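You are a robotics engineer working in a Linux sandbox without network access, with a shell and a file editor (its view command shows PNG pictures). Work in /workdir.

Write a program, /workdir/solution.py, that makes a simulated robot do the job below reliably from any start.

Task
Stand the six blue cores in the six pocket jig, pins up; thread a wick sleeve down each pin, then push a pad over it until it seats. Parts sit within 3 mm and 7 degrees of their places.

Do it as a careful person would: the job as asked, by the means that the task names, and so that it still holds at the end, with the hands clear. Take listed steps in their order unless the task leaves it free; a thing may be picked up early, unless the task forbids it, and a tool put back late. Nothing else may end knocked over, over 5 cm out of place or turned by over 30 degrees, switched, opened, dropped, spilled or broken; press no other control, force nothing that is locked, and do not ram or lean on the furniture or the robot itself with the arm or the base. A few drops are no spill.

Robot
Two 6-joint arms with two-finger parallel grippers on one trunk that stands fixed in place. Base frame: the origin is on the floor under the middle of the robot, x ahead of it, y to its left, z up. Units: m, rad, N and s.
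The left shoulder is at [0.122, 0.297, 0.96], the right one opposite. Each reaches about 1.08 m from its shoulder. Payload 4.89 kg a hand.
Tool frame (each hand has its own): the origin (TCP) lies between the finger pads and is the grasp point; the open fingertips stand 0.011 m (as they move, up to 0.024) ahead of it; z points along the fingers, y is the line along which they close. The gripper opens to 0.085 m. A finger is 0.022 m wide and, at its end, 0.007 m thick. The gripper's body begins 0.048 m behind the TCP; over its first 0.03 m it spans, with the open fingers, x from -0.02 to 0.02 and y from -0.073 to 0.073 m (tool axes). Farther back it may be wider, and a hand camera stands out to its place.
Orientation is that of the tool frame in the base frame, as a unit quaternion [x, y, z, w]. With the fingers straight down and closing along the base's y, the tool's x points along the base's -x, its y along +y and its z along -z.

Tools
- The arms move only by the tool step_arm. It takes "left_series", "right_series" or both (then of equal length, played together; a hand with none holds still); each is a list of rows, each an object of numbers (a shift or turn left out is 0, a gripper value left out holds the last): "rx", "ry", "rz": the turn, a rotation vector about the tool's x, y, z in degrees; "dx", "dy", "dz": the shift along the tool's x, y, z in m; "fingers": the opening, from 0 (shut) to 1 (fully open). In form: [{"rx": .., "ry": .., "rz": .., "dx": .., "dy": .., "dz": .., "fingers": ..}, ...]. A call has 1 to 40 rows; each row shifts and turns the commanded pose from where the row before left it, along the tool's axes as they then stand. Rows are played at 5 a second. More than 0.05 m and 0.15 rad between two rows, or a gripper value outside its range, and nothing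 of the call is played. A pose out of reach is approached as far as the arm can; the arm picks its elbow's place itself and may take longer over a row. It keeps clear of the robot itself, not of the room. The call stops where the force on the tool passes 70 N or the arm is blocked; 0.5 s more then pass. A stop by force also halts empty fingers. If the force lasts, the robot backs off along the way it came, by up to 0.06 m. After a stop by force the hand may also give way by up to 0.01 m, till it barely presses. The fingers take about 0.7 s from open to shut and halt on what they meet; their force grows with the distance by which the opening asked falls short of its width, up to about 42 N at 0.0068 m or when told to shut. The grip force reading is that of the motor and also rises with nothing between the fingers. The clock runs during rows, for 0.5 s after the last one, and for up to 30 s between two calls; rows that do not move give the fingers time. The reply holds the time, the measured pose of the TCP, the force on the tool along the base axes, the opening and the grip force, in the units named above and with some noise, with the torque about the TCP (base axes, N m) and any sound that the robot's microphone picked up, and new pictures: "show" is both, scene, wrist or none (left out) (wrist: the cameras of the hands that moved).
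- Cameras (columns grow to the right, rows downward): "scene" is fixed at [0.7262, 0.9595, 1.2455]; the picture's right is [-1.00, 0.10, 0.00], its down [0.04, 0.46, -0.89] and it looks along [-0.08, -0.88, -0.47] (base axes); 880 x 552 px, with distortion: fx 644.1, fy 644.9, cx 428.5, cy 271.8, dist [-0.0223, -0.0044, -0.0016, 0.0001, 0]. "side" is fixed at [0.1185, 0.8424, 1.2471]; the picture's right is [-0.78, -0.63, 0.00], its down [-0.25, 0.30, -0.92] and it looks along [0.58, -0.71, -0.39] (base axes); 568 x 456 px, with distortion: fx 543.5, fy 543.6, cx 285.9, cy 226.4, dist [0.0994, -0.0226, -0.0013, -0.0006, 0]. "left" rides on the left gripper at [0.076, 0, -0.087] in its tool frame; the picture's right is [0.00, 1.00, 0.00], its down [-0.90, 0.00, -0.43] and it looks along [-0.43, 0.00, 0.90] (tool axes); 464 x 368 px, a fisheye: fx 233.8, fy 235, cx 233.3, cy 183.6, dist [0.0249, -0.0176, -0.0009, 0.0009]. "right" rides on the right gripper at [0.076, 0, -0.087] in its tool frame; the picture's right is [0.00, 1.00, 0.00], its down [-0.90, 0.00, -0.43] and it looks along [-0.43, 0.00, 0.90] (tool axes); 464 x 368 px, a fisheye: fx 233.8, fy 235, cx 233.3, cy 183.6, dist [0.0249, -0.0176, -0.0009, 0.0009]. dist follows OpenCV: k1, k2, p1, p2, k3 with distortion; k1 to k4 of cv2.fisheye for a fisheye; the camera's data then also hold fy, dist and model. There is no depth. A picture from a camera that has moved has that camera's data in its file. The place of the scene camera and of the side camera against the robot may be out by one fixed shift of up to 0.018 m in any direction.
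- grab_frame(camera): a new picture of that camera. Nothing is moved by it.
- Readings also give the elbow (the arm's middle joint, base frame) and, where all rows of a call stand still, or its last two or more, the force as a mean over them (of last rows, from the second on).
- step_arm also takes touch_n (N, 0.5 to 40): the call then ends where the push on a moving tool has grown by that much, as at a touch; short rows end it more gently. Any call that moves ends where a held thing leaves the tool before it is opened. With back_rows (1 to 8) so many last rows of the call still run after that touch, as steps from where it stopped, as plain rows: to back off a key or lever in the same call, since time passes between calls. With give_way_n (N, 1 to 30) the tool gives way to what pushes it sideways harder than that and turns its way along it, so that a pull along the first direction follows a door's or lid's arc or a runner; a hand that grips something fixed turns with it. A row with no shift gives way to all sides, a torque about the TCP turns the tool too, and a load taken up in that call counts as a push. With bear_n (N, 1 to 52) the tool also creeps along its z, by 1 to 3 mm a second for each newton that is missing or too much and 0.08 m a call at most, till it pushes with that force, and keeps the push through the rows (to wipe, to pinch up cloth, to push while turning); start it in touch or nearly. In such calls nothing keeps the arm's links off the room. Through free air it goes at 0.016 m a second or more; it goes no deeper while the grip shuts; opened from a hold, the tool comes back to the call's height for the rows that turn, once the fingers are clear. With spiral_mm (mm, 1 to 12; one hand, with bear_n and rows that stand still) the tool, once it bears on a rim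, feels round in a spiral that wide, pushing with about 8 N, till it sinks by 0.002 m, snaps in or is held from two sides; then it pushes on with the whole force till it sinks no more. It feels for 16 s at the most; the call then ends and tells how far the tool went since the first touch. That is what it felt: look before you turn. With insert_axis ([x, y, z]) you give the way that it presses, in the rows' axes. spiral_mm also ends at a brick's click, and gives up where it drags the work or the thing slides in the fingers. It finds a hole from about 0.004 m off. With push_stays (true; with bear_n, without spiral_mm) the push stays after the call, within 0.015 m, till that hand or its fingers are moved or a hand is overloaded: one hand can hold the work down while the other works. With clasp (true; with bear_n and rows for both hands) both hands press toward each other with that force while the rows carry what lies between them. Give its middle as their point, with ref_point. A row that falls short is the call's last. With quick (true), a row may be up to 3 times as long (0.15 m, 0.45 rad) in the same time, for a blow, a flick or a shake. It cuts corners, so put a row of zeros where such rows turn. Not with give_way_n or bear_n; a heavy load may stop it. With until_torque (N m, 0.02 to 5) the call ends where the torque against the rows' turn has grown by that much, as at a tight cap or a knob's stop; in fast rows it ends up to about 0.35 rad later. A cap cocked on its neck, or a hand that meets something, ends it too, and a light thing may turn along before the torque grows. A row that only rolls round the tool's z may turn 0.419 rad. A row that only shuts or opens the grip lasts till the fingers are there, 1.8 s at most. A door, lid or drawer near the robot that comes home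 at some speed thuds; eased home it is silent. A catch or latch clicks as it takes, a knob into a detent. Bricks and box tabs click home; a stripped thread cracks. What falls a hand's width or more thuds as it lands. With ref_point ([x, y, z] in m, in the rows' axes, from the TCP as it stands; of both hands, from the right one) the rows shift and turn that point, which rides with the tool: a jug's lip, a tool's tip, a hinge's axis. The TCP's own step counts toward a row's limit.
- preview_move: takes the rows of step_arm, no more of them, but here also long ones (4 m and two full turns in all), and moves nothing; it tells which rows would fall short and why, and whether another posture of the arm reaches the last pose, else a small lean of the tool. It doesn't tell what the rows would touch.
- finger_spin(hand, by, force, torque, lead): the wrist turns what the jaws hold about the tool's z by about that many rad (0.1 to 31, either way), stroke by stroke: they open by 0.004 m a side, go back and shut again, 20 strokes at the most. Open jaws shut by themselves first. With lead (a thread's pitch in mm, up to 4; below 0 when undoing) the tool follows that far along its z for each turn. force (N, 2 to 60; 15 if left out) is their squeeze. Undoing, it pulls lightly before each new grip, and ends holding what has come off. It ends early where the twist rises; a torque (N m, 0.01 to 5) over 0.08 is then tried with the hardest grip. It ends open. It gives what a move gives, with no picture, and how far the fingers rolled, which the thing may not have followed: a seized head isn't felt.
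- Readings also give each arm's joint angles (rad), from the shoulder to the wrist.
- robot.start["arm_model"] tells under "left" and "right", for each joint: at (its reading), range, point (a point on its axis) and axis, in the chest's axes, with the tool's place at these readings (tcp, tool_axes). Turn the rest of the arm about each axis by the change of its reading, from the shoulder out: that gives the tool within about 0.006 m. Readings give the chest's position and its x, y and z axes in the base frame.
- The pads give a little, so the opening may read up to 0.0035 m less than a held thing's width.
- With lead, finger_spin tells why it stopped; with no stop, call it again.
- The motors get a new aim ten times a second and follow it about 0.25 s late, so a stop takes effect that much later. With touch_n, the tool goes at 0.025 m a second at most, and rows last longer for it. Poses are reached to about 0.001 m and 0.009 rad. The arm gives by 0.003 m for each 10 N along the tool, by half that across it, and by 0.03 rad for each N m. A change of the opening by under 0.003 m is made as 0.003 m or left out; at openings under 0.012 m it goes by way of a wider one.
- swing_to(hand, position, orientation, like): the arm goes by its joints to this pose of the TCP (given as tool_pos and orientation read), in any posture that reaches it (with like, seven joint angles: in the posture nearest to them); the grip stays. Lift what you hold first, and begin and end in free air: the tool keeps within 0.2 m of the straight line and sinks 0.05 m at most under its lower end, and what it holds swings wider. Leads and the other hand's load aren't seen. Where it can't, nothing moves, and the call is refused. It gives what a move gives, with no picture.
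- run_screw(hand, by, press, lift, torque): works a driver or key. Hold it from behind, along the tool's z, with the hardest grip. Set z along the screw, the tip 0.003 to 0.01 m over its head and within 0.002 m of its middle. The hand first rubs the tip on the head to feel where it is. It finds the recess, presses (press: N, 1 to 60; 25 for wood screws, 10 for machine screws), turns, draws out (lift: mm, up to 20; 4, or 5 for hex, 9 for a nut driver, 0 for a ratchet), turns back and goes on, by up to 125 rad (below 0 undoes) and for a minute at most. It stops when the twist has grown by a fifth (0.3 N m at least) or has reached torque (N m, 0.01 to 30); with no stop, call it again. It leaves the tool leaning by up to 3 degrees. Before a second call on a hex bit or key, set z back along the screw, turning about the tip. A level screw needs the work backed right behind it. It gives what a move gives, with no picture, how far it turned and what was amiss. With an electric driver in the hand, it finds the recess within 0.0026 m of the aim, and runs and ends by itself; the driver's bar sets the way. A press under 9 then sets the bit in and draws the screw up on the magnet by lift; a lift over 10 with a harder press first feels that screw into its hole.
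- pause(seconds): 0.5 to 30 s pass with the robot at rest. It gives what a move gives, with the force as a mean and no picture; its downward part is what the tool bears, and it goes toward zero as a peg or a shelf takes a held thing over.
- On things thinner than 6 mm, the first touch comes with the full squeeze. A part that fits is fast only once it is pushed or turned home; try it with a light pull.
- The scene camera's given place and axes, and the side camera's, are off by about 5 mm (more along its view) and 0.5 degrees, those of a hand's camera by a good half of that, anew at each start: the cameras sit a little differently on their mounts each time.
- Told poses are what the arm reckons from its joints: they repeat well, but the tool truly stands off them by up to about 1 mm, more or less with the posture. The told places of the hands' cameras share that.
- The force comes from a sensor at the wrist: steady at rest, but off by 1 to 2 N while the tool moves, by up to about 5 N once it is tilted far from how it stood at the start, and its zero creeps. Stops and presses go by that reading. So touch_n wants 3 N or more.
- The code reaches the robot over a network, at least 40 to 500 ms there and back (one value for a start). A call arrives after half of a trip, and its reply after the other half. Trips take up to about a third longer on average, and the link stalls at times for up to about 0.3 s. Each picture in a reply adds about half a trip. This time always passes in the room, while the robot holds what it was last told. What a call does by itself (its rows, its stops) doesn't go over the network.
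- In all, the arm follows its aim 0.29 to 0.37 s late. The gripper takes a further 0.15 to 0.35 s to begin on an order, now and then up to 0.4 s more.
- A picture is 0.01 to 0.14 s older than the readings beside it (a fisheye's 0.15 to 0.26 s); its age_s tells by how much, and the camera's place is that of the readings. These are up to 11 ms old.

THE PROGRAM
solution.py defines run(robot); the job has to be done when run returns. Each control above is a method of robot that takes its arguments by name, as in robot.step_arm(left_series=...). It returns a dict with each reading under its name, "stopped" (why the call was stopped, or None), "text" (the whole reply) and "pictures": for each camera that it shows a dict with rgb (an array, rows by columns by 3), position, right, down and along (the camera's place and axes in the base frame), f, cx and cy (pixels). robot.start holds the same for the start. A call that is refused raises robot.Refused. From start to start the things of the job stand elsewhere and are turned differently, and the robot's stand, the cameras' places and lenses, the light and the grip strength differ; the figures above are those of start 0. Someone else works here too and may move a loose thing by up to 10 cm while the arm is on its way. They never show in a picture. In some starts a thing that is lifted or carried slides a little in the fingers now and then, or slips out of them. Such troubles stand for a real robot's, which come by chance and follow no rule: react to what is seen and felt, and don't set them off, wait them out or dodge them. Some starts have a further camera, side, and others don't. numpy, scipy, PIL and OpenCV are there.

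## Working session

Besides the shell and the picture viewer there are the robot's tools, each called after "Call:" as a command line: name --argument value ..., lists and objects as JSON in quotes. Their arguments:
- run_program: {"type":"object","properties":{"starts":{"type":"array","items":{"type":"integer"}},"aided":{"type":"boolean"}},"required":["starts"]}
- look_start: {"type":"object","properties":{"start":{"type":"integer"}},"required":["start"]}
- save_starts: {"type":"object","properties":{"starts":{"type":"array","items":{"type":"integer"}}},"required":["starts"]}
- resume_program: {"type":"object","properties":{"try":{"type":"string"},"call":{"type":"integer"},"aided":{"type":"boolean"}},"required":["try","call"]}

Start 0 reads:
time: 0.0
left_tool_pos: [0.5152, 0.499, 1.0755]
left_orientation: [0.002, 1.0, 0.001, 0.0]
left_ft_force: [0.0, 0.0, 0.0]
left_torque: [0.0, 0.0, 0.0]
left_width: 0.0851
left_gripper_force: 0.1
left_joint angles: [-0.464, -0.105, 0.0, 1.843, 1.738, 1.573, -0.468]
left_elbow: [0.0229, 0.394, 1.383]
right_tool_pos: [0.5601, -0.021, 1.0904]
right_orientation: [0.001, 1.0, 0.001, 0.0]
right_ft_force: [0.0, 0.0, 0.0]
right_torque: [0.0, 0.0, 0.0]
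right_width: 0.0851
right_gripper_force: 0.0
right_joint angles: [0.463, 0.321, 0.0, 1.328, 1.651, 1.569, 0.463]
right_elbow: [0.1769, -0.354, 1.363]
chest position: [0.0, -0.0001, 0.96]
chest axes: [[1.0, -0.0002, 0.0], [0.0002, 1.0, 0.0], [0.0, 0.0, 1.0]]
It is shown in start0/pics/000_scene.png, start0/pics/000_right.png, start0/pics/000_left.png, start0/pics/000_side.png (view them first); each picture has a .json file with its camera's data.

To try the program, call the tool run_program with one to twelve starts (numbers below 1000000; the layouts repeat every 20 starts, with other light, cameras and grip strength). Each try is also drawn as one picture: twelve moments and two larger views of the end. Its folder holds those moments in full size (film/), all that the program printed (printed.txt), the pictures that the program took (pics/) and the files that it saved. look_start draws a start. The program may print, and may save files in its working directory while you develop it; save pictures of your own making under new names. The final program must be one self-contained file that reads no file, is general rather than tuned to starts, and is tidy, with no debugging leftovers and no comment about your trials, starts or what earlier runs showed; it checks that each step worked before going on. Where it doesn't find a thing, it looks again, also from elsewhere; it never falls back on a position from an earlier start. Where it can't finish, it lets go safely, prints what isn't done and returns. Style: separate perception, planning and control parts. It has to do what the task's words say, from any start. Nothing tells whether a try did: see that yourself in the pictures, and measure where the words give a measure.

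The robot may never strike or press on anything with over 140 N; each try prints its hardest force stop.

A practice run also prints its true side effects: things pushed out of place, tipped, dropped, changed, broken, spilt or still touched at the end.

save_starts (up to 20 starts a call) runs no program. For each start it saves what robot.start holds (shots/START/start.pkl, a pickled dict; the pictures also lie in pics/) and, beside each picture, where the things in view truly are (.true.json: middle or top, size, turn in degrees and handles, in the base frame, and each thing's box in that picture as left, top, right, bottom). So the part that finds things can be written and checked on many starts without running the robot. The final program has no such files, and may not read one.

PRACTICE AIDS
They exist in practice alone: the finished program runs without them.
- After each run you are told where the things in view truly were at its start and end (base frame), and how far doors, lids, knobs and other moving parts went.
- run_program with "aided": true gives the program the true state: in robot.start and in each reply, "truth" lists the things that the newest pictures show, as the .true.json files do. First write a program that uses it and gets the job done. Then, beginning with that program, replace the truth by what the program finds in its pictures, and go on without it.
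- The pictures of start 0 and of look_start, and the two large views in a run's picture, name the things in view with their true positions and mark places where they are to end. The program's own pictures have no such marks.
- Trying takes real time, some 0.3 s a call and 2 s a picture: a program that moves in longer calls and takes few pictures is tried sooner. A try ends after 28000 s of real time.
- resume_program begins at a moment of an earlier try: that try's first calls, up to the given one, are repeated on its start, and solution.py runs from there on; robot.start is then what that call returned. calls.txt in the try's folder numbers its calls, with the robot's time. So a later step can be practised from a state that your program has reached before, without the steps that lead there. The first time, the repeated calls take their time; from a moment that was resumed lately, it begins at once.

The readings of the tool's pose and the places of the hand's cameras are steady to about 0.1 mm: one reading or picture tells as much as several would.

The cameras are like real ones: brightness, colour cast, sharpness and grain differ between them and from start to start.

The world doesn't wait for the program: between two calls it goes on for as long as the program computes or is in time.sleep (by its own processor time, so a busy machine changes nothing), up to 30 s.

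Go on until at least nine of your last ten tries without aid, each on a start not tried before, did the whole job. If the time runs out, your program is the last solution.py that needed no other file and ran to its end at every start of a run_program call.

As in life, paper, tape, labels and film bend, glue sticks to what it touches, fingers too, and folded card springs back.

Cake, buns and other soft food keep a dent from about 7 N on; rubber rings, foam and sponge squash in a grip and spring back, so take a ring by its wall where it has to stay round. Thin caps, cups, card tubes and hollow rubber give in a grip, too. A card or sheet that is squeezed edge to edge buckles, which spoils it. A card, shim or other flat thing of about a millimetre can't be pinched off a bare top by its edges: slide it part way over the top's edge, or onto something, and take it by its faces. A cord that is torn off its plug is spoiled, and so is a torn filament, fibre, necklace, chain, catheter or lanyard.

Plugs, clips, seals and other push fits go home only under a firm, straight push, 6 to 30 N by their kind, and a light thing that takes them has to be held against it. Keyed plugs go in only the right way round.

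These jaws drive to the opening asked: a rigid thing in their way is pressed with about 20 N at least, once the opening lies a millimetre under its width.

```bash
cd /workdir; ls -laR . | head -50; cat start0/pics/*.json | head -300; nproc; free -g; python3 -V
```

```text
.:
total 16
drwxr-xr-x  4 agent agent 4096 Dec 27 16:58 .
drwxr-xr-x 22 root  root  4096 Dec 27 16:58 ..
drwxr-xr-x  2 agent agent 4096 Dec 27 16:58 pics
drwxr-xr-x  3 agent agent 4096 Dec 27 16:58 start0

./pics:
total 8
drwxr-xr-x 2 agent agent 4096 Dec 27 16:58 .
drwxr-xr-x 4 agent agent 4096 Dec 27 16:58 ..

./start0:
total 12
drwxr-xr-x 3 agent agent 4096 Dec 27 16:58 .
drwxr-xr-x 4 agent agent 4096 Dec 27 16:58 ..
drwxr-xr-x 2 agent agent 4096 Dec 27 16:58 pics

./start0/pics:
total 1612
drwxr-xr-x 2 agent agent   4096 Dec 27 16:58 .
drwxr-xr-x 3 agent agent   4096 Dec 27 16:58 ..
-rw-r--r-- 1 agent agent    272 Jan  1  1970 000_left.json
-rw-r--r-- 1 agent agent 271786 Jan  1  1970 000_left.png
-rw-r--r-- 1 agent agent    271 Jan  1  1970 000_right.json
-rw-r--r-- 1 agent agent 263533 Jan  1  1970 000_right.png
-rw-r--r-- 1 agent agent    278 Jan  1  1970 000_scene.json
-rw-r--r-- 1 agent agent 689361 Jan  1  1970 000_scene.png
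-rw-r--r-- 1 agent agent    277 Jan  1  1970 000_side.json
-rw-r--r-- 1 agent agent 391664 Jan  1  1970 000_side.png
{"position": [0.4393, 0.4985, 1.1632], "right": [0.0041, 1.0, 0.0025], "down": [0.9027, -0.0048, 0.4304], "along": [0.4304, 0.0005, -0.9027], "f": 233.8, "cx": 233.3, "cy": 183.6, "fy": 235.0, "dist": [0.0249, -0.0176, -0.0009, 0.0009], "model": "fisheye", "age_s": 0.171}{"position": [0.484, -0.0214, 1.1771], "right": [0.002, 1.0, 0.0024], "down": [0.9021, -0.0028, 0.4316], "along": [0.4316, 0.0013, -0.9021], "f": 233.8, "cx": 233.3, "cy": 183.6, "fy": 235.0, "dist": [0.0249, -0.0176, -0.0009, 0.0009], "model": "fisheye", "age_s": 0.234}{"position": [0.7262, 0.9595, 1.2455], "right": [-0.9955, 0.0952, 0.0], "down": [0.0443, 0.4631, -0.8852], "along": [-0.0843, -0.8812, -0.4652], "f": 644.1, "cx": 428.5, "cy": 271.8, "fy": 644.9, "dist": [-0.0223, -0.0044, -0.0016, 0.0001, 0], "model": "radial", "age_s": 0.117}{"position": [0.1185, 0.8424, 1.2471], "right": [-0.775, -0.6319, 0.0], "down": [-0.2471, 0.3031, -0.9204], "along": [0.5816, -0.7133, -0.391], "f": 543.5, "cx": 285.9, "cy": 226.4, "fy": 543.6, "dist": [0.0994, -0.0226, -0.0013, -0.0006, 0], "model": "radial", "age_s": 0.096}2
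               total        used        free      shared  buff/cache   available
Mem:               3           0           3           0           0           3
Swap:              0           0           0
Python 3.13.15
```

View /workdir/start0/pics/000_scene.png

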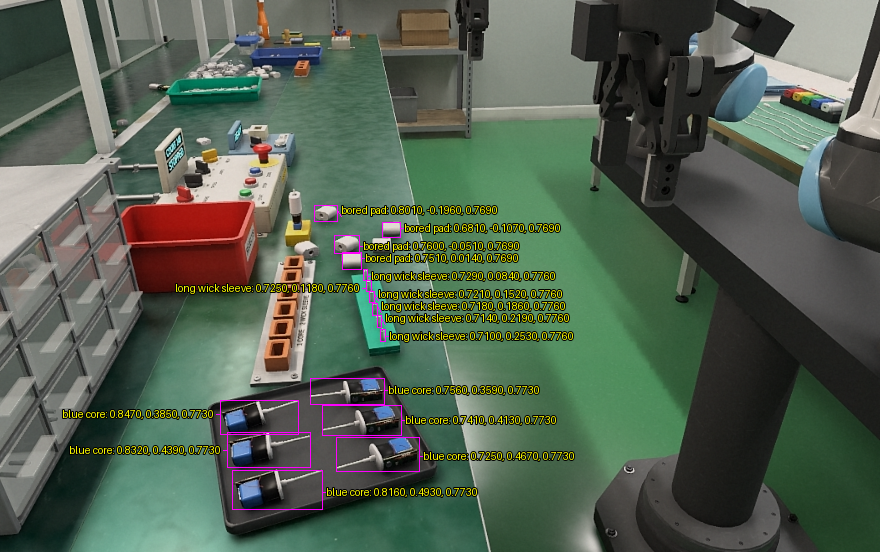

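View /workdir/start0/pics/000_right.png

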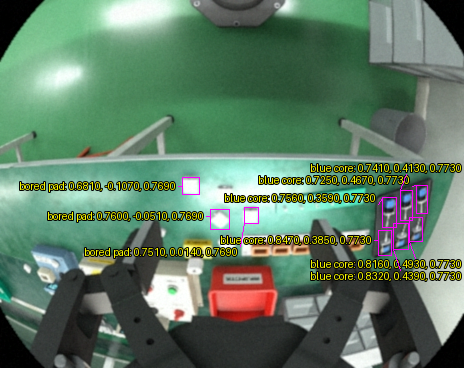

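View /workdir/start0/pics/000_left.png

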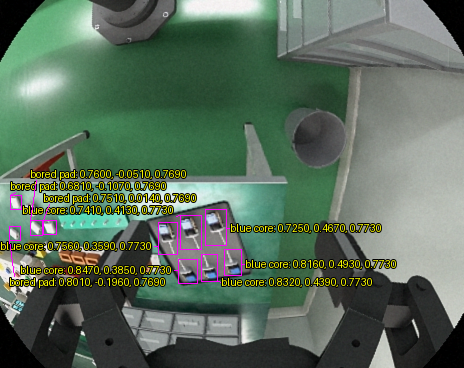

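View /workdir/start0/pics/000_side.png

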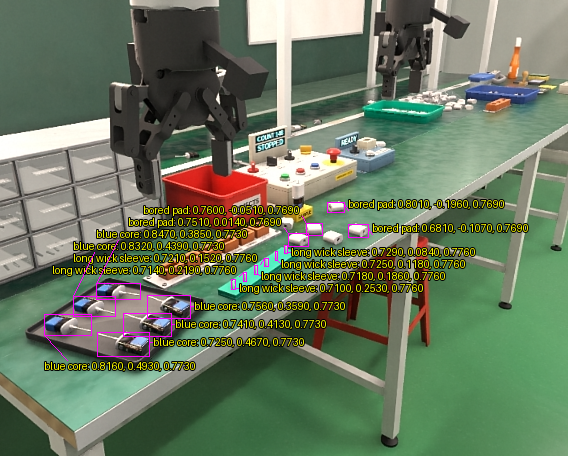

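Call:
save_starts --starts '[0,1,2,3,4,5,6,7,8,9,10,11,12,13,14,15,16,17,18,19]'

```text
shots/0: start.pkl, pics/000_scene.true.json, pics/000_right.true.json, pics/000_left.true.json, pics/000_side.true.json
shots/1: start.pkl, pics/000_scene.true.json, pics/000_right.true.json, pics/000_left.true.json, pics/000_side.true.json
shots/2: start.pkl, pics/000_scene.true.json, pics/000_right.true.json, pics/000_left.true.json, pics/000_side.true.json
shots/3: start.pkl, pics/000_scene.true.json, pics/000_right.true.json, pics/000_left.true.json, pics/000_side.true.json
shots/4: start.pkl, pics/000_scene.true.json, pics/000_right.true.json, pics/000_left.true.json, pics/000_side.true.json
shots/5: start.pkl, pics/000_scene.true.json, pics/000_right.true.json, pics/000_left.true.json, pics/000_side.true.json
shots/6: start.pkl, pics/000_scene.true.json, pics/000_right.true.json, pics/000_left.true.json, pics/000_side.true.json
shots/7: start.pkl, pics/000_scene.true.json, pics/000_right.true.json, pics/000_left.true.json, pics/000_side.true.json
shots/8: start.pkl, pics/000_scene.true.json, pics/000_right.true.json, pics/000_left.true.json, pics/000_side.true.json
shots/9: start.pkl, pics/000_scene.true.json, pics/000_right.true.json, pics/000_left.true.json, pics/000_side.true.json
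shots/10: start.pkl, pics/000_scene.true.json, pics/000_right.true.json, pics/000_left.true.json, pics/000_side.true.json
shots/11: start.pkl, pics/000_scene.true.json, pics/000_right.true.json, pics/000_left.true.json, pics/000_side.true.json
shots/12: start.pkl, pics/000_scene.true.json, pics/000_right.true.json, pics/000_left.true.json, pics/000_side.true.json
shots/13: start.pkl, pics/000_scene.true.json, pics/000_right.true.json, pics/000_left.true.json, pics/000_side.true.json
shots/14: start.pkl, pics/000_scene.true.json, pics/000_right.true.json, pics/000_left.true.json, pics/000_side.true.json
shots/15: start.pkl, pics/000_scene.true.json, pics/000_right.true.json, pics/000_left.true.json, pics/000_side.true.json
shots/16: start.pkl, pics/000_scene.true.json, pics/000_right.true.json, pics/000_left.true.json, pics/000_side.true.json
shots/17: start.pkl, pics/000_scene.true.json, pics/000_right.true.json, pics/000_left.true.json, pics/000_side.true.json
shots/18: start.pkl, pics/000_scene.true.json, pics/000_right.true.json, pics/000_left.true.json, pics/000_side.true.json
shots/19: start.pkl, pics/000_scene.true.json, pics/000_right.true.json, pics/000_left.true.json, pics/000_side.true.json
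```

```bash
cd /workdir; ls shots/0 shots/0/pics; cat shots/0/pics/000_scene.true.json; echo; python3 -c "
import pickle,pprint
s=pickle.load(open('shots/0/start.pkl','rb'))
for k,v in s.items():
    if k=='pictures':
        for c,p in v.items(): print(c,{a:(b.shape if a=='rgb' else b) for a,b in p.items()})
    else: print(k,':',v)
"; pip list 2>/dev/null; which gcc g++ cc clang
```

```text
shots/0:
pics
start.pkl

shots/0/pics:
000_left.json
000_left.png
000_left.true.json
000_right.json
000_right.png
000_right.true.json
000_scene.json
000_scene.png
000_scene.true.json
000_side.json
000_side.png
000_side.true.json
{"time_s": 0.0, "things": [{"name": "blue core", "centre": [0.725, 0.467, 0.773], "size": [0.032, 0.018, 0.08], "yaw": 110.0, "tilt": 86, "foot_top_z": [0.761, 0.785], "box": [336, 437, 419, 471]}, {"name": "long wick sleeve", "centre": [0.71, 0.253, 0.776], "size": [0.006, 0.006, 0.022], "yaw": -83.0, "tilt": 0, "foot_top_z": [0.765, 0.787], "box": [380, 329, 385, 341]}, {"name": "blue core", "centre": [0.741, 0.413, 0.773], "size": [0.032, 0.018, 0.08], "yaw": 106.0, "tilt": 86, "foot_top_z": [0.761, 0.785], "box": [322, 405, 401, 435]}, {"name": "long wick sleeve", "centre": [0.714, 0.219, 0.776], "size": [0.006, 0.006, 0.022], "yaw": -83.0, "tilt": 0, "foot_top_z": [0.765, 0.787], "box": [377, 315, 381, 327]}, {"name": "blue core", "centre": [0.756, 0.359, 0.773], "size": [0.032, 0.018, 0.08], "yaw": 100.0, "tilt": 86, "foot_top_z": [0.761, 0.785], "box": [310, 378, 384, 404]}, {"name": "long wick sleeve", "centre": [0.718, 0.186, 0.776], "size": [0.006, 0.006, 0.022], "yaw": -83.0, "tilt": 0, "foot_top_z": [0.765, 0.787], "box": [372, 303, 377, 315]}, {"name": "blue core", "centre": [0.816, 0.493, 0.773], "size": [0.032, 0.018, 0.08], "yaw": -75.0, "tilt":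 86, "foot_top_z": [0.761, 0.785], "box": [232, 470, 322, 509]}, {"name": "long wick sleeve", "centre": [0.721, 0.152, 0.776], "size": [0.006, 0.006, 0.022], "yaw": -83.0, "tilt": 0, "foot_top_z": [0.765, 0.787], "box": [369, 291, 374, 302]}, {"name": "blue core", "centre": [0.832, 0.439, 0.773], "size": [0.032, 0.018, 0.08], "yaw": -80.0, "tilt": 86, "foot_top_z": [0.761, 0.785], "box": [227, 432, 310, 467]}, {"name": "long wick sleeve", "centre": [0.725, 0.118, 0.776], "size": [0.006, 0.006, 0.022], "yaw": -83.0, "tilt": 0, "foot_top_z": [0.765, 0.787], "box": [366, 280, 371, 291]}, {"name": "blue core", "centre": [0.847, 0.385, 0.773], "size": [0.032, 0.018, 0.08], "yaw": -72.0, "tilt": 86, "foot_top_z": [0.761, 0.785], "box": [220, 400, 298, 434]}, {"name": "long wick sleeve", "centre": [0.729, 0.084, 0.776], "size": [0.006, 0.006, 0.022], "yaw": -83.0, "tilt": 0, "foot_top_z": [0.765, 0.787], "box": [363, 269, 367, 280]}, {"name": "bored pad", "centre": [0.751, 0.014, 0.769], "size": [0.032, 0.018, 0.03], "yaw": -89.0, "tilt": 90, "foot_top_z": [0.76, 0.779], "box": [342, 252, 361, 269]}, {"name": "bored pad", "centre": [0.681, -0.107, 0.769], "size": [0.032, 0.018, 0.03], "yaw": -91.0, "tilt": 90, "foot_top_z": [0.76, 0.779], "box": [382, 222, 400, 237]}, {"name": "bored pad", "centre": [0.76, -0.051, 0.769], "size": [0.032, 0.018, 0.03], "yaw": 137.0, "tilt": 90, "foot_top_z": [0.76, 0.779], "box": [334, 235, 359, 253]}, {"name": "bored pad", "centre": [0.801, -0.196, 0.769], "size": [0.032, 0.018, 0.03], "yaw": 148.0, "tilt": 90, "foot_top_z": [0.76, 0.779], "box": [314, 205, 337, 221]}]}
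stopped : None
text : time: 0.0
left_tool_pos: [0.5152, 0.499, 1.0755]
left_orientation: [0.002, 1.0, 0.001, 0.0]
left_ft_force: [0.0, 0.0, 0.0]
left_torque: [0.0, 0.0, 0.0]
left_width: 0.0851
left_gripper_force: 0.1
left_joint angles: [-0.464, -0.105, 0.0, 1.843, 1.738, 1.573, -0.468]
left_elbow: [0.0229, 0.394, 1.383]
right_tool_pos: [0.5601, -0.021, 1.0904]
right_orientation: [0.001, 1.0, 0.001, 0.0]
right_ft_force: [0.0, 0.0, 0.0]
right_torque: [0.0, 0.0, 0.0]
right_width: 0.0851
right_gripper_force: 0.0
right_joint angles: [0.463, 0.321, 0.0, 1.328, 1.651, 1.569, 0.463]
right_elbow: [0.1769, -0.354, 1.363]
chest position: [0.0, -0.0001, 0.96]
chest axes: [[1.0, -0.0002, 0.0], [0.0002, 1.0, 0.0], [0.0, 0.0, 1.0]]
time : 0.0
left_tool_pos : [0.5152, 0.499, 1.0755]
left_orientation : [0.002, 1.0, 0.001, 0.0]
left_ft_force : [0.0, 0.0, 0.0]
left_torque : [0.0, 0.0, 0.0]
left_width : 0.0851
left_gripper_force : 0.1
left_joint angles : [-0.464, -0.105, 0.0, 1.843, 1.738, 1.573, -0.468]
left_elbow : [0.0229, 0.394, 1.383]
right_tool_pos : [0.5601, -0.021, 1.0904]
right_orientation : [0.001, 1.0, 0.001, 0.0]
right_ft_force : [0.0, 0.0, 0.0]
right_torque : [0.0, 0.0, 0.0]
right_width : 0.0851
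right_gripper_force : 0.0
right_joint angles : [0.463, 0.321, 0.0, 1.328, 1.651, 1.569, 0.463]
right_elbow : [0.1769, -0.354, 1.363]
chest position : [0.0, -0.0001, 0.96]
chest axes : [[1.0, -0.0002, 0.0], [0.0002, 1.0, 0.0], [0.0, 0.0, 1.0]]
scene {'position': array([0.7262, 0.9595, 1.2455]), 'right': array([-0.9955,  0.0952,  0.    ]), 'down': array([ 0.0443,  0.4631, -0.8852]), 'along': array([-0.0843, -0.8812, -0.4652]), 'f': 644.1, 'cx': 428.5, 'cy': 271.8, 'fy': 644.9, 'dist': array([-0.0223, -0.0044, -0.0016,  0.0001,  0.    ]), 'model': 'radial', 'age_s': 0.117, 'rgb': (552, 880, 3)}
right {'position': array([ 0.484 , -0.0214,  1.1771]), 'right': array([0.002 , 1.    , 0.0024]), 'down': array([ 0.9021, -0.0028,  0.4316]), 'along': array([ 0.4316,  0.0013, -0.9021]), 'f': 233.8, 'cx': 233.3, 'cy': 183.6, 'fy': 235.0, 'dist': array([ 0.0249, -0.0176, -0.0009,  0.0009]), 'model': 'fisheye', 'age_s': 0.234, 'rgb': (368, 464, 3)}
left {'position': array([0.4393, 0.4985, 1.1632]), 'right': array([0.0041, 1.    , 0.0025]), 'down': array([ 0.9027, -0.0048,  0.4304]), 'along': array([ 4.304e-01,  5.000e-04, -9.027e-01]), 'f': 233.8, 'cx': 233.3, 'cy': 183.6, 'fy': 235.0, 'dist': array([ 0.0249, -0.0176, -0.0009,  0.0009]), 'model': 'fisheye', 'age_s': 0.171, 'rgb': (368, 464, 3)}
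side {'position': array([0.1185, 0.8424, 1.2471]), 'right': array([-0.775 , -0.6319,  0.    ]), 'down': array([-0.2471,  0.3031, -0.9204]), 'along': array([ 0.5816, -0.7133, -0.391 ]), 'f': 543.5, 'cx': 285.9, 'cy': 226.4, 'fy': 543.6, 'dist': array([ 0.0994, -0.0226, -0.0013, -0.0006,  0.    ]), 'model': 'radial', 'age_s': 0.096, 'rgb': (456, 568, 3)}
arm_model : {'left': {'at': [-0.46513, -0.10489, 0.0, 1.8422, 1.73782, 1.57289, -0.4681], 'range': [[-2.96706, 2.96706], [-1.65806, 1.95477], [0.0, 0.0], [0.03491, 2.86234], [-1.15192, 4.76475], [-2.96706, 2.96706], [-3.05433, 3.05433]], 'point': [[0.06, 0.42, 0.0], [0.1219, 0.2967, 0.0], [0.1219, 0.2967, 0.0], [0.0234, 0.3938, 0.4227], [0.3689, 0.5672, 0.3576], [0.4259, 0.4537, 0.3576], [0.5152, 0.4987, 0.2577]], 'axis': [[0.0, 0.0, -1.0], [-0.4485, 0.8938, 0.0], [0.0, 0.0, 0.0], [-0.4485, 0.8938, 0.0], [0.4485, -0.8938, 0.0], [0.8938, 0.4485, 0.0004], [0.0006, -0.0021, 1.0]], 'slides': [False, False, False, False, False, False, False], 'tcp': [0.5151, 0.499, 0.1156], 'tool_axes': [[-1.0, 0.003, 0.0006], [0.003, 1.0, 0.0021], [-0.0006, 0.0021, -1.0]]}, 'right': {'at': [0.46234, 0.32184, 0.0, 1.32767, 1.65091, 1.56957, 0.46304], 'range': [[-2.96706, 2.96706], [-1.65806, 1.95477], [0.0, 0.0], [0.03491, 2.86234], [-1.15192, 4.76475], [-2.96706, 2.96706], [-3.05433, 3.05433]], 'point': [[0.06, -0.42, 0.0], [-0.0015, -0.2965, 0.0], [-0.0015, -0.2965, 0.0], [0.1772, -0.3538, 0.4032], [0.527, -0.1795, 0.3723], [0.4703, -0.0658, 0.3723], [0.5599, -0.0211, 0.2725]], 'axis': [[0.0, 0.0, 1.0], [-0.446, 0.895, 0.0], [0.0, 0.0, 0.0], [-0.446, 0.895, 0.0], [0.446, -0.895, 0.0], [-0.895, -0.446, -0.0014], [0.0007, 0.0017, -1.0]], 'slides': [False, False, False, False, False, False, False], 'tcp': [0.56, -0.0208, 0.1304], 'tool_axes': [[-1.0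, 0.0008, -0.0007], [0.0008, 1.0, 0.0017], [0.0007, 0.0017, -1.0]]}}which: no gcc in (/usr/local/sbin:/usr/local/bin:/usr/sbin:/usr/bin:/sbin:/bin)
which: no g++ in (/usr/local/sbin:/usr/local/bin:/usr/sbin:/usr/bin:/sbin:/bin)
which: no cc in (/usr/local/sbin:/usr/local/bin:/usr/sbin:/usr/bin:/sbin:/bin)
which: no clang in (/usr/local/sbin:/usr/local/bin:/usr/sbin:/usr/bin:/sbin:/bin)
```

```bash
cd /workdir; python3 -c "
import numpy,scipy,cv2,PIL;print(numpy.__version__,scipy.__version__,cv2.__version__,PIL.__version__)
try:
    import matplotlib;print('mpl')
except Exception as e: print(e)
"
python3 - <<'E'
import pickle,json,glob,numpy as np,cv2
ims=[]
for i in range(20):
    s=pickle.load(open(f'shots/{i}/start.pkl','rb'))
    T={}
    for f in glob.glob(f'shots/{i}/pics/*.true.json'):
        for t in json.load(open(f))['things']:
            T[(t['name'],tuple(t['centre']))]=t
    print(i,s['left_tool_pos'],s['right_tool_pos'],s['chest position'],s['chest axes'][0],list(s['pictures']),s['pictures']['scene']['position'])
    for n in sorted(set(k[0] for k in T)):
        L=[t for k,t in T.items() if k[0]==n]
        print('    ',n,len(L),L[0]['size'],[(t['centre'],t['yaw'],t['tilt']) for t in L])
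    ims.append(s['pictures']['scene']['rgb'])
for k in range(5):
    g=np.vstack([np.hstack(ims[4*k:4*k+2]),np.hstack(ims[4*k+2:4*k+4])])
    cv2.imwrite(f'pics/ov{k}.png',g[...,::-1])
E
```

```text
2.3.5 1.16.1 4.12.0 12.3.0
No module named 'matplotlib'
0 [0.5152, 0.499, 1.0755] [0.5601, -0.021, 1.0904] [0.0, -0.0001, 0.96] [1.0, -0.0002, 0.0] ['scene', 'right', 'left', 'side'] [0.7262 0.9595 1.2455]
     blue core 6 [0.032, 0.018, 0.08] [([0.725, 0.467, 0.773], 110.0, 86), ([0.741, 0.413, 0.773], 106.0, 86), ([0.756, 0.359, 0.773], 100.0, 86), ([0.816, 0.493, 0.773], -75.0, 86), ([0.832, 0.439, 0.773], -80.0, 86), ([0.847, 0.385, 0.773], -72.0, 86)]
     bored pad 4 [0.032, 0.018, 0.03] [([0.751, 0.014, 0.769], -89.0, 90), ([0.681, -0.107, 0.769], -91.0, 90), ([0.76, -0.051, 0.769], 137.0, 90), ([0.801, -0.196, 0.769], 148.0, 90)]
     long wick sleeve 6 [0.006, 0.006, 0.022] [([0.71, 0.253, 0.776], -83.0, 0), ([0.714, 0.219, 0.776], -83.0, 0), ([0.718, 0.186, 0.776], -83.0, 0), ([0.721, 0.152, 0.776], -83.0, 0), ([0.725, 0.118, 0.776], -83.0, 0), ([0.729, 0.084, 0.776], -83.0, 0)]
1 [0.4835, 0.2832, 1.1009] [0.5283, -0.1887, 1.0369] [0.0, 0.0, 0.9599] [1.0, -0.0002, 0.0] ['scene', 'right', 'left', 'side'] [0.8775 0.8464 2.1351]Traceback (most recent call last):
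  File "<stdin>", line 12, in <module>
KeyError: 'size'
```

```bash
cd /workdir; 
python3 - <<'E'
import pickle,json,glob,numpy as np,cv2
ims=[]
for i in range(20):
    s=pickle.load(open(f'shots/{i}/start.pkl','rb'))
    T={}
    for f in glob.glob(f'shots/{i}/pics/*.true.json'):
        for t in json.load(open(f))['things']:
            T[(t['name'],tuple(t.get('centre',t.get('top',[0]))))]=t
    print(i,s['left_tool_pos'],s['right_tool_pos'],s['chest position'][2],list(s['pictures']),s['pictures']['scene']['position'],s['pictures']['scene']['rgb'].shape)
    for n in sorted(set(k[0] for k in T)):
        L=[t for k,t in T.items() if k[0]==n]
        if 'size' not in L[0]: print('   ',L); continue
        c=np.array([t['centre'] for t in L])
        print('    ',n,len(L),L[0]['size'],c.min(0),c.max(0),[(t['yaw']) for t in L], set(t['tilt'] for t in L))
    ims.append(s['pictures']['scene']['rgb'])
ims=[cv2.resize(i,(880,552)) for i in ims]
for k in range(5):
    g=np.vstack([np.hstack(ims[4*k:4*k+2]),np.hstack(ims[4*k+2:4*k+4])])
    cv2.imwrite(f'pics/ov{k}.png',g[...,::-1])
E
```

```text
0 [0.5152, 0.499, 1.0755] [0.5601, -0.021, 1.0904] 0.96 ['scene', 'right', 'left', 'side'] [0.7262 0.9595 1.2455] (552, 880, 3)
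     blue core 6 [0.032, 0.018, 0.08] [0.725 0.359 0.773] [0.847 0.493 0.773] [110.0, 106.0, 100.0, -75.0, -80.0, -72.0] {86}
     bored pad 4 [0.032, 0.018, 0.03] [ 0.681 -0.196  0.769] [0.801 0.014 0.769] [-89.0, -91.0, 137.0, 148.0] {90}
     long wick sleeve 6 [0.006, 0.006, 0.022] [0.71  0.084 0.776] [0.729 0.253 0.776] [-83.0, -83.0, -83.0, -83.0, -83.0, -83.0] {0}
1 [0.4835, 0.2832, 1.1009] [0.5283, -0.1887, 1.0369] 0.9599 ['scene', 'right', 'left', 'side'] [0.8775 0.8464 2.1351] (552, 880, 3)
    [{'name': 'belt start key', 'centre': [0.89, -0.272, 0.825], 'handles': [[0.89, -0.272, 0.83]], 'moves': 'slides', 'axis': [0.0, 0.0, -1.0], 'now': -0.0, 'shut_open': [0.0, 0.005], 'box': [50, 273, 57, 280]}]
    [{'name': 'belt stop key', 'centre': [0.89, -0.335, 0.825], 'handles': [[0.89, -0.335, 0.83]], 'moves': 'slides', 'axis': [0.0, 0.0, -1.0], 'now': -0.0, 'shut_open': [0.0, 0.005], 'box': [37, 269, 44, 277]}]
     blue core 6 [0.032, 0.018, 0.08] [0.764 0.279 0.773] [0.887 0.413 0.773] [111.0, 107.0, 100.0, -75.0, -80.0, -71.0] {86}
     bored pad 6 [0.032, 0.018, 0.03] [ 0.626 -0.396  0.769] [ 0.807 -0.024  0.769] [16.0, 38.0, 12.0, 33.0, -150.0, 51.0] {90}
     sample stand 1 [0.064, 0.04, 0.092] [ 0.795 -0.204  0.806] [ 0.795 -0.204  0.806] [-90.0] {0}
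     wick holder 1 [0.204, 0.04, 0.012] [0.685 0.043 0.766] [0.685 0.043 0.766] [-90.0] {0}
2 [0.6822, 0.398, 1.0212] [0.5493, -0.1116, 1.0441] 0.96 ['scene', 'right', 'left', 'side'] [1.1382 0.7581 1.424 ] (552, 880, 3)
     blue core 6 [0.032, 0.018, 0.08] [0.612 0.309 0.773] [0.717 0.43  0.773] [100.0, 96.0, 89.0, -86.0, -91.0, -82.0] {86}
     bored pad 4 [0.032, 0.018, 0.03] [ 0.591 -0.381  0.769] [0.679 0.192 0.769] [-167.0, 167.0, 52.0, -48.0] {90}
     long wick sleeve 6 [0.006, 0.006, 0.022] [ 0.66  -0.12   0.776] [0.676 0.05  0.776] [-85.0, -85.0, -85.0, -85.0, -85.0, -85.0] {0}
3 [0.5562, 0.38, 1.038] [0.5531, -0.0916, 1.0389] 0.9601 ['scene', 'right', 'left', 'side'] [1.0965 0.9471 1.2011] (552, 880, 3)
     blue core 6 [0.032, 0.018, 0.08] [0.72  0.408 0.773] [0.833 0.534 0.773] [104.0, 100.0, 94.0, -82.0, -87.0, -78.0] {86}
     bored pad 4 [0.032, 0.018, 0.03] [ 0.651 -0.24   0.769] [0.877 0.187 0.769] [19.0, 109.0, -150.0, -5.0] {90}
     long wick sleeve 6 [0.006, 0.006, 0.022] [0.624 0.078 0.776] [0.653 0.245 0.776] [-100.0, -100.0, -100.0, -100.0, -100.0, -100.0] {0}
4 [0.5328, 0.3916, 1.0932] [0.5431, -0.1396, 1.0619] 0.9599 ['scene', 'right', 'left', 'side'] [1.0142 0.8059 1.4291] (552, 880, 3)
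     blue core 6 [0.032, 0.018, 0.08] [0.691 0.3   0.773] [0.805 0.428 0.773] [84.0, 80.0, 73.0, -102.0, -107.0, -98.0] {86}
     bored pad 4 [0.032, 0.018, 0.03] [ 0.625 -0.225  0.769] [0.688 0.096 0.769] [35.0, -148.0, 117.0, 22.0] {90}
     long wick sleeve 6 [0.006, 0.006, 0.022] [ 0.688 -0.022  0.776] [0.694 0.148 0.776] [-92.0, -92.0, -92.0, -92.0, -92.0, -92.0] {0}
5 [0.5632, 0.4214, 1.0858] [0.6375, -0.0807, 1.007] 0.96 ['scene', 'right', 'left', 'side'] [0.1913 0.8005 1.2485] (552, 880, 3)
     blue core 6 [0.032, 0.018, 0.08] [0.744 0.296 0.773] [0.843 0.411 0.773] [97.0, 92.0, 86.0, -89.0, -94.0, -86.0] {86}
     bored pad 4 [0.032, 0.018, 0.03] [ 0.589 -0.383  0.769] [ 0.787 -0.199  0.769] [-46.0, -103.0, -115.0, -85.0] {90}
     long wick sleeve 6 [0.006, 0.006, 0.022] [ 0.66  -0.045  0.776] [0.691 0.122 0.776] [-101.0, -101.0, -101.0, -101.0, -101.0, -101.0] {0}
6 [0.4908, 0.3989, 1.0908] [0.5538, -0.0837, 1.0839] 0.9601 ['scene', 'right', 'left', 'side'] [1.3023 0.5973 1.7252] (552, 880, 3)
     blue core 6 [0.032, 0.018, 0.08] [0.863 0.294 0.773] [0.966 0.412 0.773] [90.0, 86.0, 79.0, -96.0, -101.0, -92.0] {86}
     bored pad 6 [0.032, 0.018, 0.03] [ 0.704 -0.366  0.769] [0.87  0.112 0.769] [-136.0, -93.0, -131.0, 159.0, 118.0, 94.0] {90}
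     wick holder 1 [0.204, 0.04, 0.012] [0.775 0.06  0.766] [0.775 0.06  0.766] [-90.0] {0}
7 [0.4837, 0.345, 1.0235] [0.5505, -0.1038, 1.0501] 0.9601 ['scene', 'right', 'left', 'side'] [0.9883 0.853  1.2268] (552, 880, 3)
     blue core 6 [0.032, 0.018, 0.08] [0.743 0.27  0.773] [0.867 0.405 0.773] [112.0, 108.0, 101.0, -74.0, -79.0, -71.0] {86}
     bored pad 4 [0.032, 0.018, 0.03] [ 0.667 -0.361  0.769] [0.805 0.034 0.772] [80.0, -3.0, -66.0, 68.0] {90, 78}
     long wick sleeve 6 [0.006, 0.006, 0.022] [ 0.725 -0.025  0.776] [0.725 0.145 0.776] [-90.0, -90.0, -90.0, -90.0, -90.0, -90.0] {0}
8 [0.4943, 0.3287, 1.0131] [0.5445, -0.1328, 1.0696] 0.96 ['scene', 'right', 'left', 'side'] [0.8568 0.7148 2.2828] (552, 880, 3)
     blue core 6 [0.032, 0.018, 0.08] [0.662 0.311 0.773] [0.758 0.424 0.773] [94.0, 90.0, 83.0, -92.0, -97.0, -88.0] {86}
     bored pad 6 [0.032, 0.018, 0.03] [ 0.525 -0.293  0.769] [0.726 0.092 0.769] [-167.0, -6.0, 163.0, 16.0, -116.0, 119.0] {90}
     long wick sleeve 2 [0.006, 0.006, 0.022] [ 0.593 -0.06   0.776] [ 0.595 -0.026  0.776] [-93.0, -93.0] {0}
     sample stand 1 [0.064, 0.04, 0.092] [ 0.695 -0.204  0.806] [ 0.695 -0.204  0.806] [-90.0] {0}
     shallow core tray 1 [0.185, 0.205, 0.014] [0.71  0.367 0.767] [0.71  0.367 0.767] [-91.0] {0}
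9 [0.5983, 0.4101, 1.0167] [0.5513, -0.1028, 1.0904] 0.9601 ['scene', 'right', 'left', 'side'] [0.1541 0.833  1.2894] (552, 880, 3)
     blue core 6 [0.032, 0.018, 0.08] [0.813 0.36  0.773] [0.924 0.485 0.773] [103.0, 99.0, 92.0, -83.0, -88.0, -79.0] {86}
     bored pad 4 [0.032, 0.018, 0.03] [ 0.705 -0.14   0.769] [0.984 0.146 0.769] [50.0, -100.0, 83.0, 118.0] {90}
     long wick sleeve 6 [0.006, 0.006, 0.022] [0.724 0.091 0.776] [0.776 0.253 0.776] [-108.0, -108.0, -108.0, -108.0, -108.0, -108.0] {0}
10 [0.5251, 0.4239, 1.06] [0.6254, -0.0991, 1.0135] 0.9601 ['scene', 'right', 'left', 'side'] [0.0177 0.1998 2.119 ] (552, 880, 3)
    [{'name': 'belt start key', 'centre': [0.89, -0.272, 0.825], 'handles': [[0.89, -0.272, 0.83]], 'moves': 'slides', 'axis': [0.0, 0.0, -1.0], 'now': -0.0, 'shut_open': [0.0, 0.005], 'box': [11, 262, 17, 269]}]
     blue core 6 [0.032, 0.018, 0.08] [0.775 0.29  0.773] [0.886 0.415 0.773] [103.0, 99.0, 93.0, -82.0, -87.0, -79.0] {86}
     bored pad 6 [0.032, 0.018, 0.03] [ 0.617 -0.297  0.769] [0.864 0.124 0.769] [97.0, -25.0, -89.0, 22.0, -81.0, 86.0] {90}
     reject bin 1 [0.153, 0.203, 0.085] [ 0.96  -0.1    0.802] [ 0.96  -0.1    0.802] [-90.0] {0}
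     sample stand 1 [0.064, 0.04, 0.092] [ 0.795 -0.204  0.806] [ 0.795 -0.204  0.806] [-90.0] {0}
     wick holder 1 [0.204, 0.04, 0.012] [0.675 0.06  0.766] [0.675 0.06  0.766] [-90.0] {0}
11 [0.6061, 0.4239, 1.102] [0.553, -0.0917, 1.1045] 0.9601 ['scene', 'right', 'left', 'side'] [0.0766 0.765  1.3785] (552, 880, 3)
     blue core 6 [0.032, 0.018, 0.08] [0.662 0.28  0.773] [0.793 0.42  0.773] [72.0, 68.0, 61.0, -114.0, -119.0, -110.0] {86}
     bored pad 4 [0.032, 0.018, 0.03] [ 0.577 -0.253  0.769] [0.832 0.065 0.769] [-93.0, -53.0, 120.0, -126.0] {90}
     long wick sleeve 6 [0.006, 0.006, 0.022] [ 0.604 -0.068  0.776] [0.606 0.102 0.776] [-89.0, -89.0, -89.0, -89.0, -89.0, -89.0] {0}
12 [0.522, 0.328, 1.0759] [0.5483, -0.1169, 1.0941] 0.9599 ['scene', 'right', 'left', 'side'] [1.0946 0.7887 1.4209] (552, 880, 3)
     blue core 6 [0.032, 0.018, 0.08] [0.627 0.324 0.773] [0.732 0.445 0.773] [100.0, 96.0, 89.0, -86.0, -91.0, -82.0] {86}
     bored pad 4 [0.032, 0.018, 0.03] [ 0.577 -0.182  0.769] [0.812 0.118 0.769] [3.0, -123.0, 70.0, -121.0] {90}
     long wick sleeve 6 [0.006, 0.006, 0.022] [0.61  0.066 0.776] [0.632 0.235 0.776] [-83.0, -83.0, -83.0, -83.0, -83.0, -83.0] {0}
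13 [0.5875, 0.4576, 1.0773] [0.5485, -0.1154, 1.0301] 0.9601 ['scene', 'right', 'left', 'side'] [0.2446 0.8235 1.278 ] (552, 880, 3)
     blue core 6 [0.032, 0.018, 0.08] [0.716 0.29  0.773] [0.831 0.418 0.773] [83.0, 79.0, 72.0, -103.0, -108.0, -99.0] {86}
     bored pad 4 [0.032, 0.018, 0.03] [ 0.687 -0.165  0.769] [0.927 0.091 0.769] [178.0, 40.0, -124.0, -96.0] {90}
     long wick sleeve 6 [0.006, 0.006, 0.022] [ 0.744 -0.009  0.776] [0.77  0.159 0.776] [-99.0, -99.0, -99.0, -99.0, -99.0, -99.0] {0}
14 [0.4766, 0.4336, 1.0573] [0.5578, -0.0522, 1.0575] 0.96 ['scene', 'right', 'left', 'side'] [1.3635 0.4176 1.9899] (552, 880, 3)
    [{'name': 'belt start key', 'centre': [0.84, -0.172, 0.825], 'handles': [[0.84, -0.172, 0.83]], 'moves': 'slides', 'axis': [0.0, 0.0, -1.0], 'now': -0.0, 'shut_open': [0.0, 0.005], 'box': [27, 267, 34, 275]}]
     blue core 6 [0.032, 0.018, 0.08] [0.639 0.423 0.773] [0.739 0.54  0.773] [97.0, 93.0, 87.0, -88.0, -93.0, -85.0] {86}
     bored pad 6 [0.032, 0.018, 0.03] [ 0.579 -0.271  0.769] [0.758 0.099 0.771] [164.0, -178.0, -99.0, 123.0, -82.0, 174.0] {90}
     sample stand 1 [0.064, 0.04, 0.092] [ 0.745 -0.104  0.806] [ 0.745 -0.104  0.806] [-90.0] {0}
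     shallow core tray 1 [0.185, 0.205, 0.014] [0.689 0.481 0.767] [0.689 0.481 0.767] [-87.0] {0}
     wick holder 1 [0.204, 0.04, 0.012] [0.606 0.243 0.766] [0.606 0.243 0.766] [-113.0] {0}
15 [0.5402, 0.5259, 1.0399] [0.5548, -0.0796, 1.0444] 0.9601 ['scene', 'right', 'left', 'side'] [0.9225 0.9517 1.2258] (552, 880, 3)
     blue core 6 [0.032, 0.018, 0.08] [0.656 0.37  0.773] [0.764 0.493 0.773] [102.0, 98.0, 91.0, -84.0, -89.0, -80.0] {86}
     bored pad 4 [0.032, 0.018, 0.03] [ 0.615 -0.243  0.769] [0.678 0.254 0.769] [74.0, 118.0, 121.0, -163.0] {90}
     long wick sleeve 6 [0.006, 0.006, 0.022] [0.685 0.083 0.776] [0.718 0.249 0.776] [-78.0, -78.0, -78.0, -78.0, -78.0, -78.0] {0}
16 [0.6243, 0.4001, 1.1037] [0.5486, -0.1145, 1.0897] 0.96 ['scene', 'right', 'left', 'side'] [0.6996 0.9294 1.3903] (552, 880, 3)
     blue core 6 [0.032, 0.018, 0.08] [0.798 0.377 0.773] [0.916 0.507 0.773] [107.0, 103.0, 97.0, -78.0, -83.0, -75.0] {86}
     bored pad 5 [0.032, 0.018, 0.03] [ 0.66  -0.195  0.769] [0.852 0.035 0.769] [-106.0, 89.0, 154.0, 104.0, -137.0] {90}
     long wick sleeve 5 [0.006, 0.006, 0.022] [0.732 0.044 0.776] [0.737 0.18  0.776] [-92.0, -92.0, -92.0, -92.0, -92.0] {0}
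17 [0.5376, 0.4969, 1.0993] [0.557, -0.0583, 1.092] 0.9599 ['scene', 'right', 'left', 'side'] [0.9816 0.6849 1.773 ] (552, 880, 3)
    [{'name': 'belt start key', 'centre': [0.79, -0.272, 0.825], 'handles': [[0.79, -0.272, 0.83]], 'moves': 'slides', 'axis': [0.0, 0.0, -1.0], 'now': -0.0, 'shut_open': [0.0, 0.005], 'box': [-8, 223, -3, 231]}]
     blue core 6 [0.032, 0.018, 0.08] [0.667 0.288 0.773] [0.776 0.411 0.773] [87.0, 83.0, 76.0, -99.0, -104.0, -95.0] {86}
     bored pad 6 [0.032, 0.018, 0.03] [ 0.482 -0.295  0.769] [0.755 0.018 0.769] [-82.0, 97.0, 13.0, 102.0, -77.0, 80.0] {90}
     sample stand 1 [0.064, 0.04, 0.092] [ 0.695 -0.204  0.806] [ 0.695 -0.204  0.806] [-90.0] {0}
     shallow core tray 1 [0.185, 0.205, 0.014] [0.721 0.349 0.767] [0.721 0.349 0.767] [-98.0] {0}
     wick holder 1 [0.204, 0.04, 0.012] [0.56  0.101 0.766] [0.56  0.101 0.766] [-97.0] {0}
18 [0.4682, 0.3842, 1.004] [0.5543, -0.0807, 1.0323] 0.96 ['scene', 'right', 'left', 'side'] [1.1797 0.4421 2.0587] (552, 880, 3)
     blue core 6 [0.032, 0.018, 0.08] [0.752 0.326 0.773] [0.884 0.467 0.773] [118.0, 114.0, 107.0, -68.0, -73.0, -64.0] {86}
     bored pad 6 [0.032, 0.018, 0.03] [ 0.654 -0.278  0.769] [0.798 0.165 0.773] [138.0, -145.0, -4.0, 120.0, 58.0, 6.0] {81, 90}
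     sample stand 1 [0.064, 0.04, 0.092] [ 0.845 -0.154  0.806] [ 0.845 -0.154  0.806] [-90.0] {0}
     shallow core tray 1 [0.185, 0.205, 0.014] [0.818 0.396 0.767] [0.818 0.396 0.767] [-66.0] {0}
     wick holder 1 [0.204, 0.04, 0.012] [0.731 0.05  0.766] [0.731 0.05  0.766] [-89.0] {0}
19 [0.5348, 0.3686, 1.0947] [0.534, -0.1694, 1.0941] 0.96 ['scene', 'right', 'left', 'side'] [0.8924 0.8567 1.2181] (552, 880, 3)
     blue core 6 [0.032, 0.018, 0.08] [0.7   0.293 0.773] [0.797 0.406 0.773] [95.0, 91.0, 85.0, -90.0, -95.0, -87.0] {86}
     bored pad 4 [0.032, 0.018, 0.03] [ 0.618 -0.234  0.769] [0.892 0.106 0.769] [-92.0, 160.0, 9.0, -86.0] {90}
     long wick sleeve 6 [0.006, 0.006, 0.022] [ 0.698 -0.039  0.776] [0.704 0.131 0.776] [-88.0, -88.0, -88.0, -88.0, -88.0, -88.0] {0}
```

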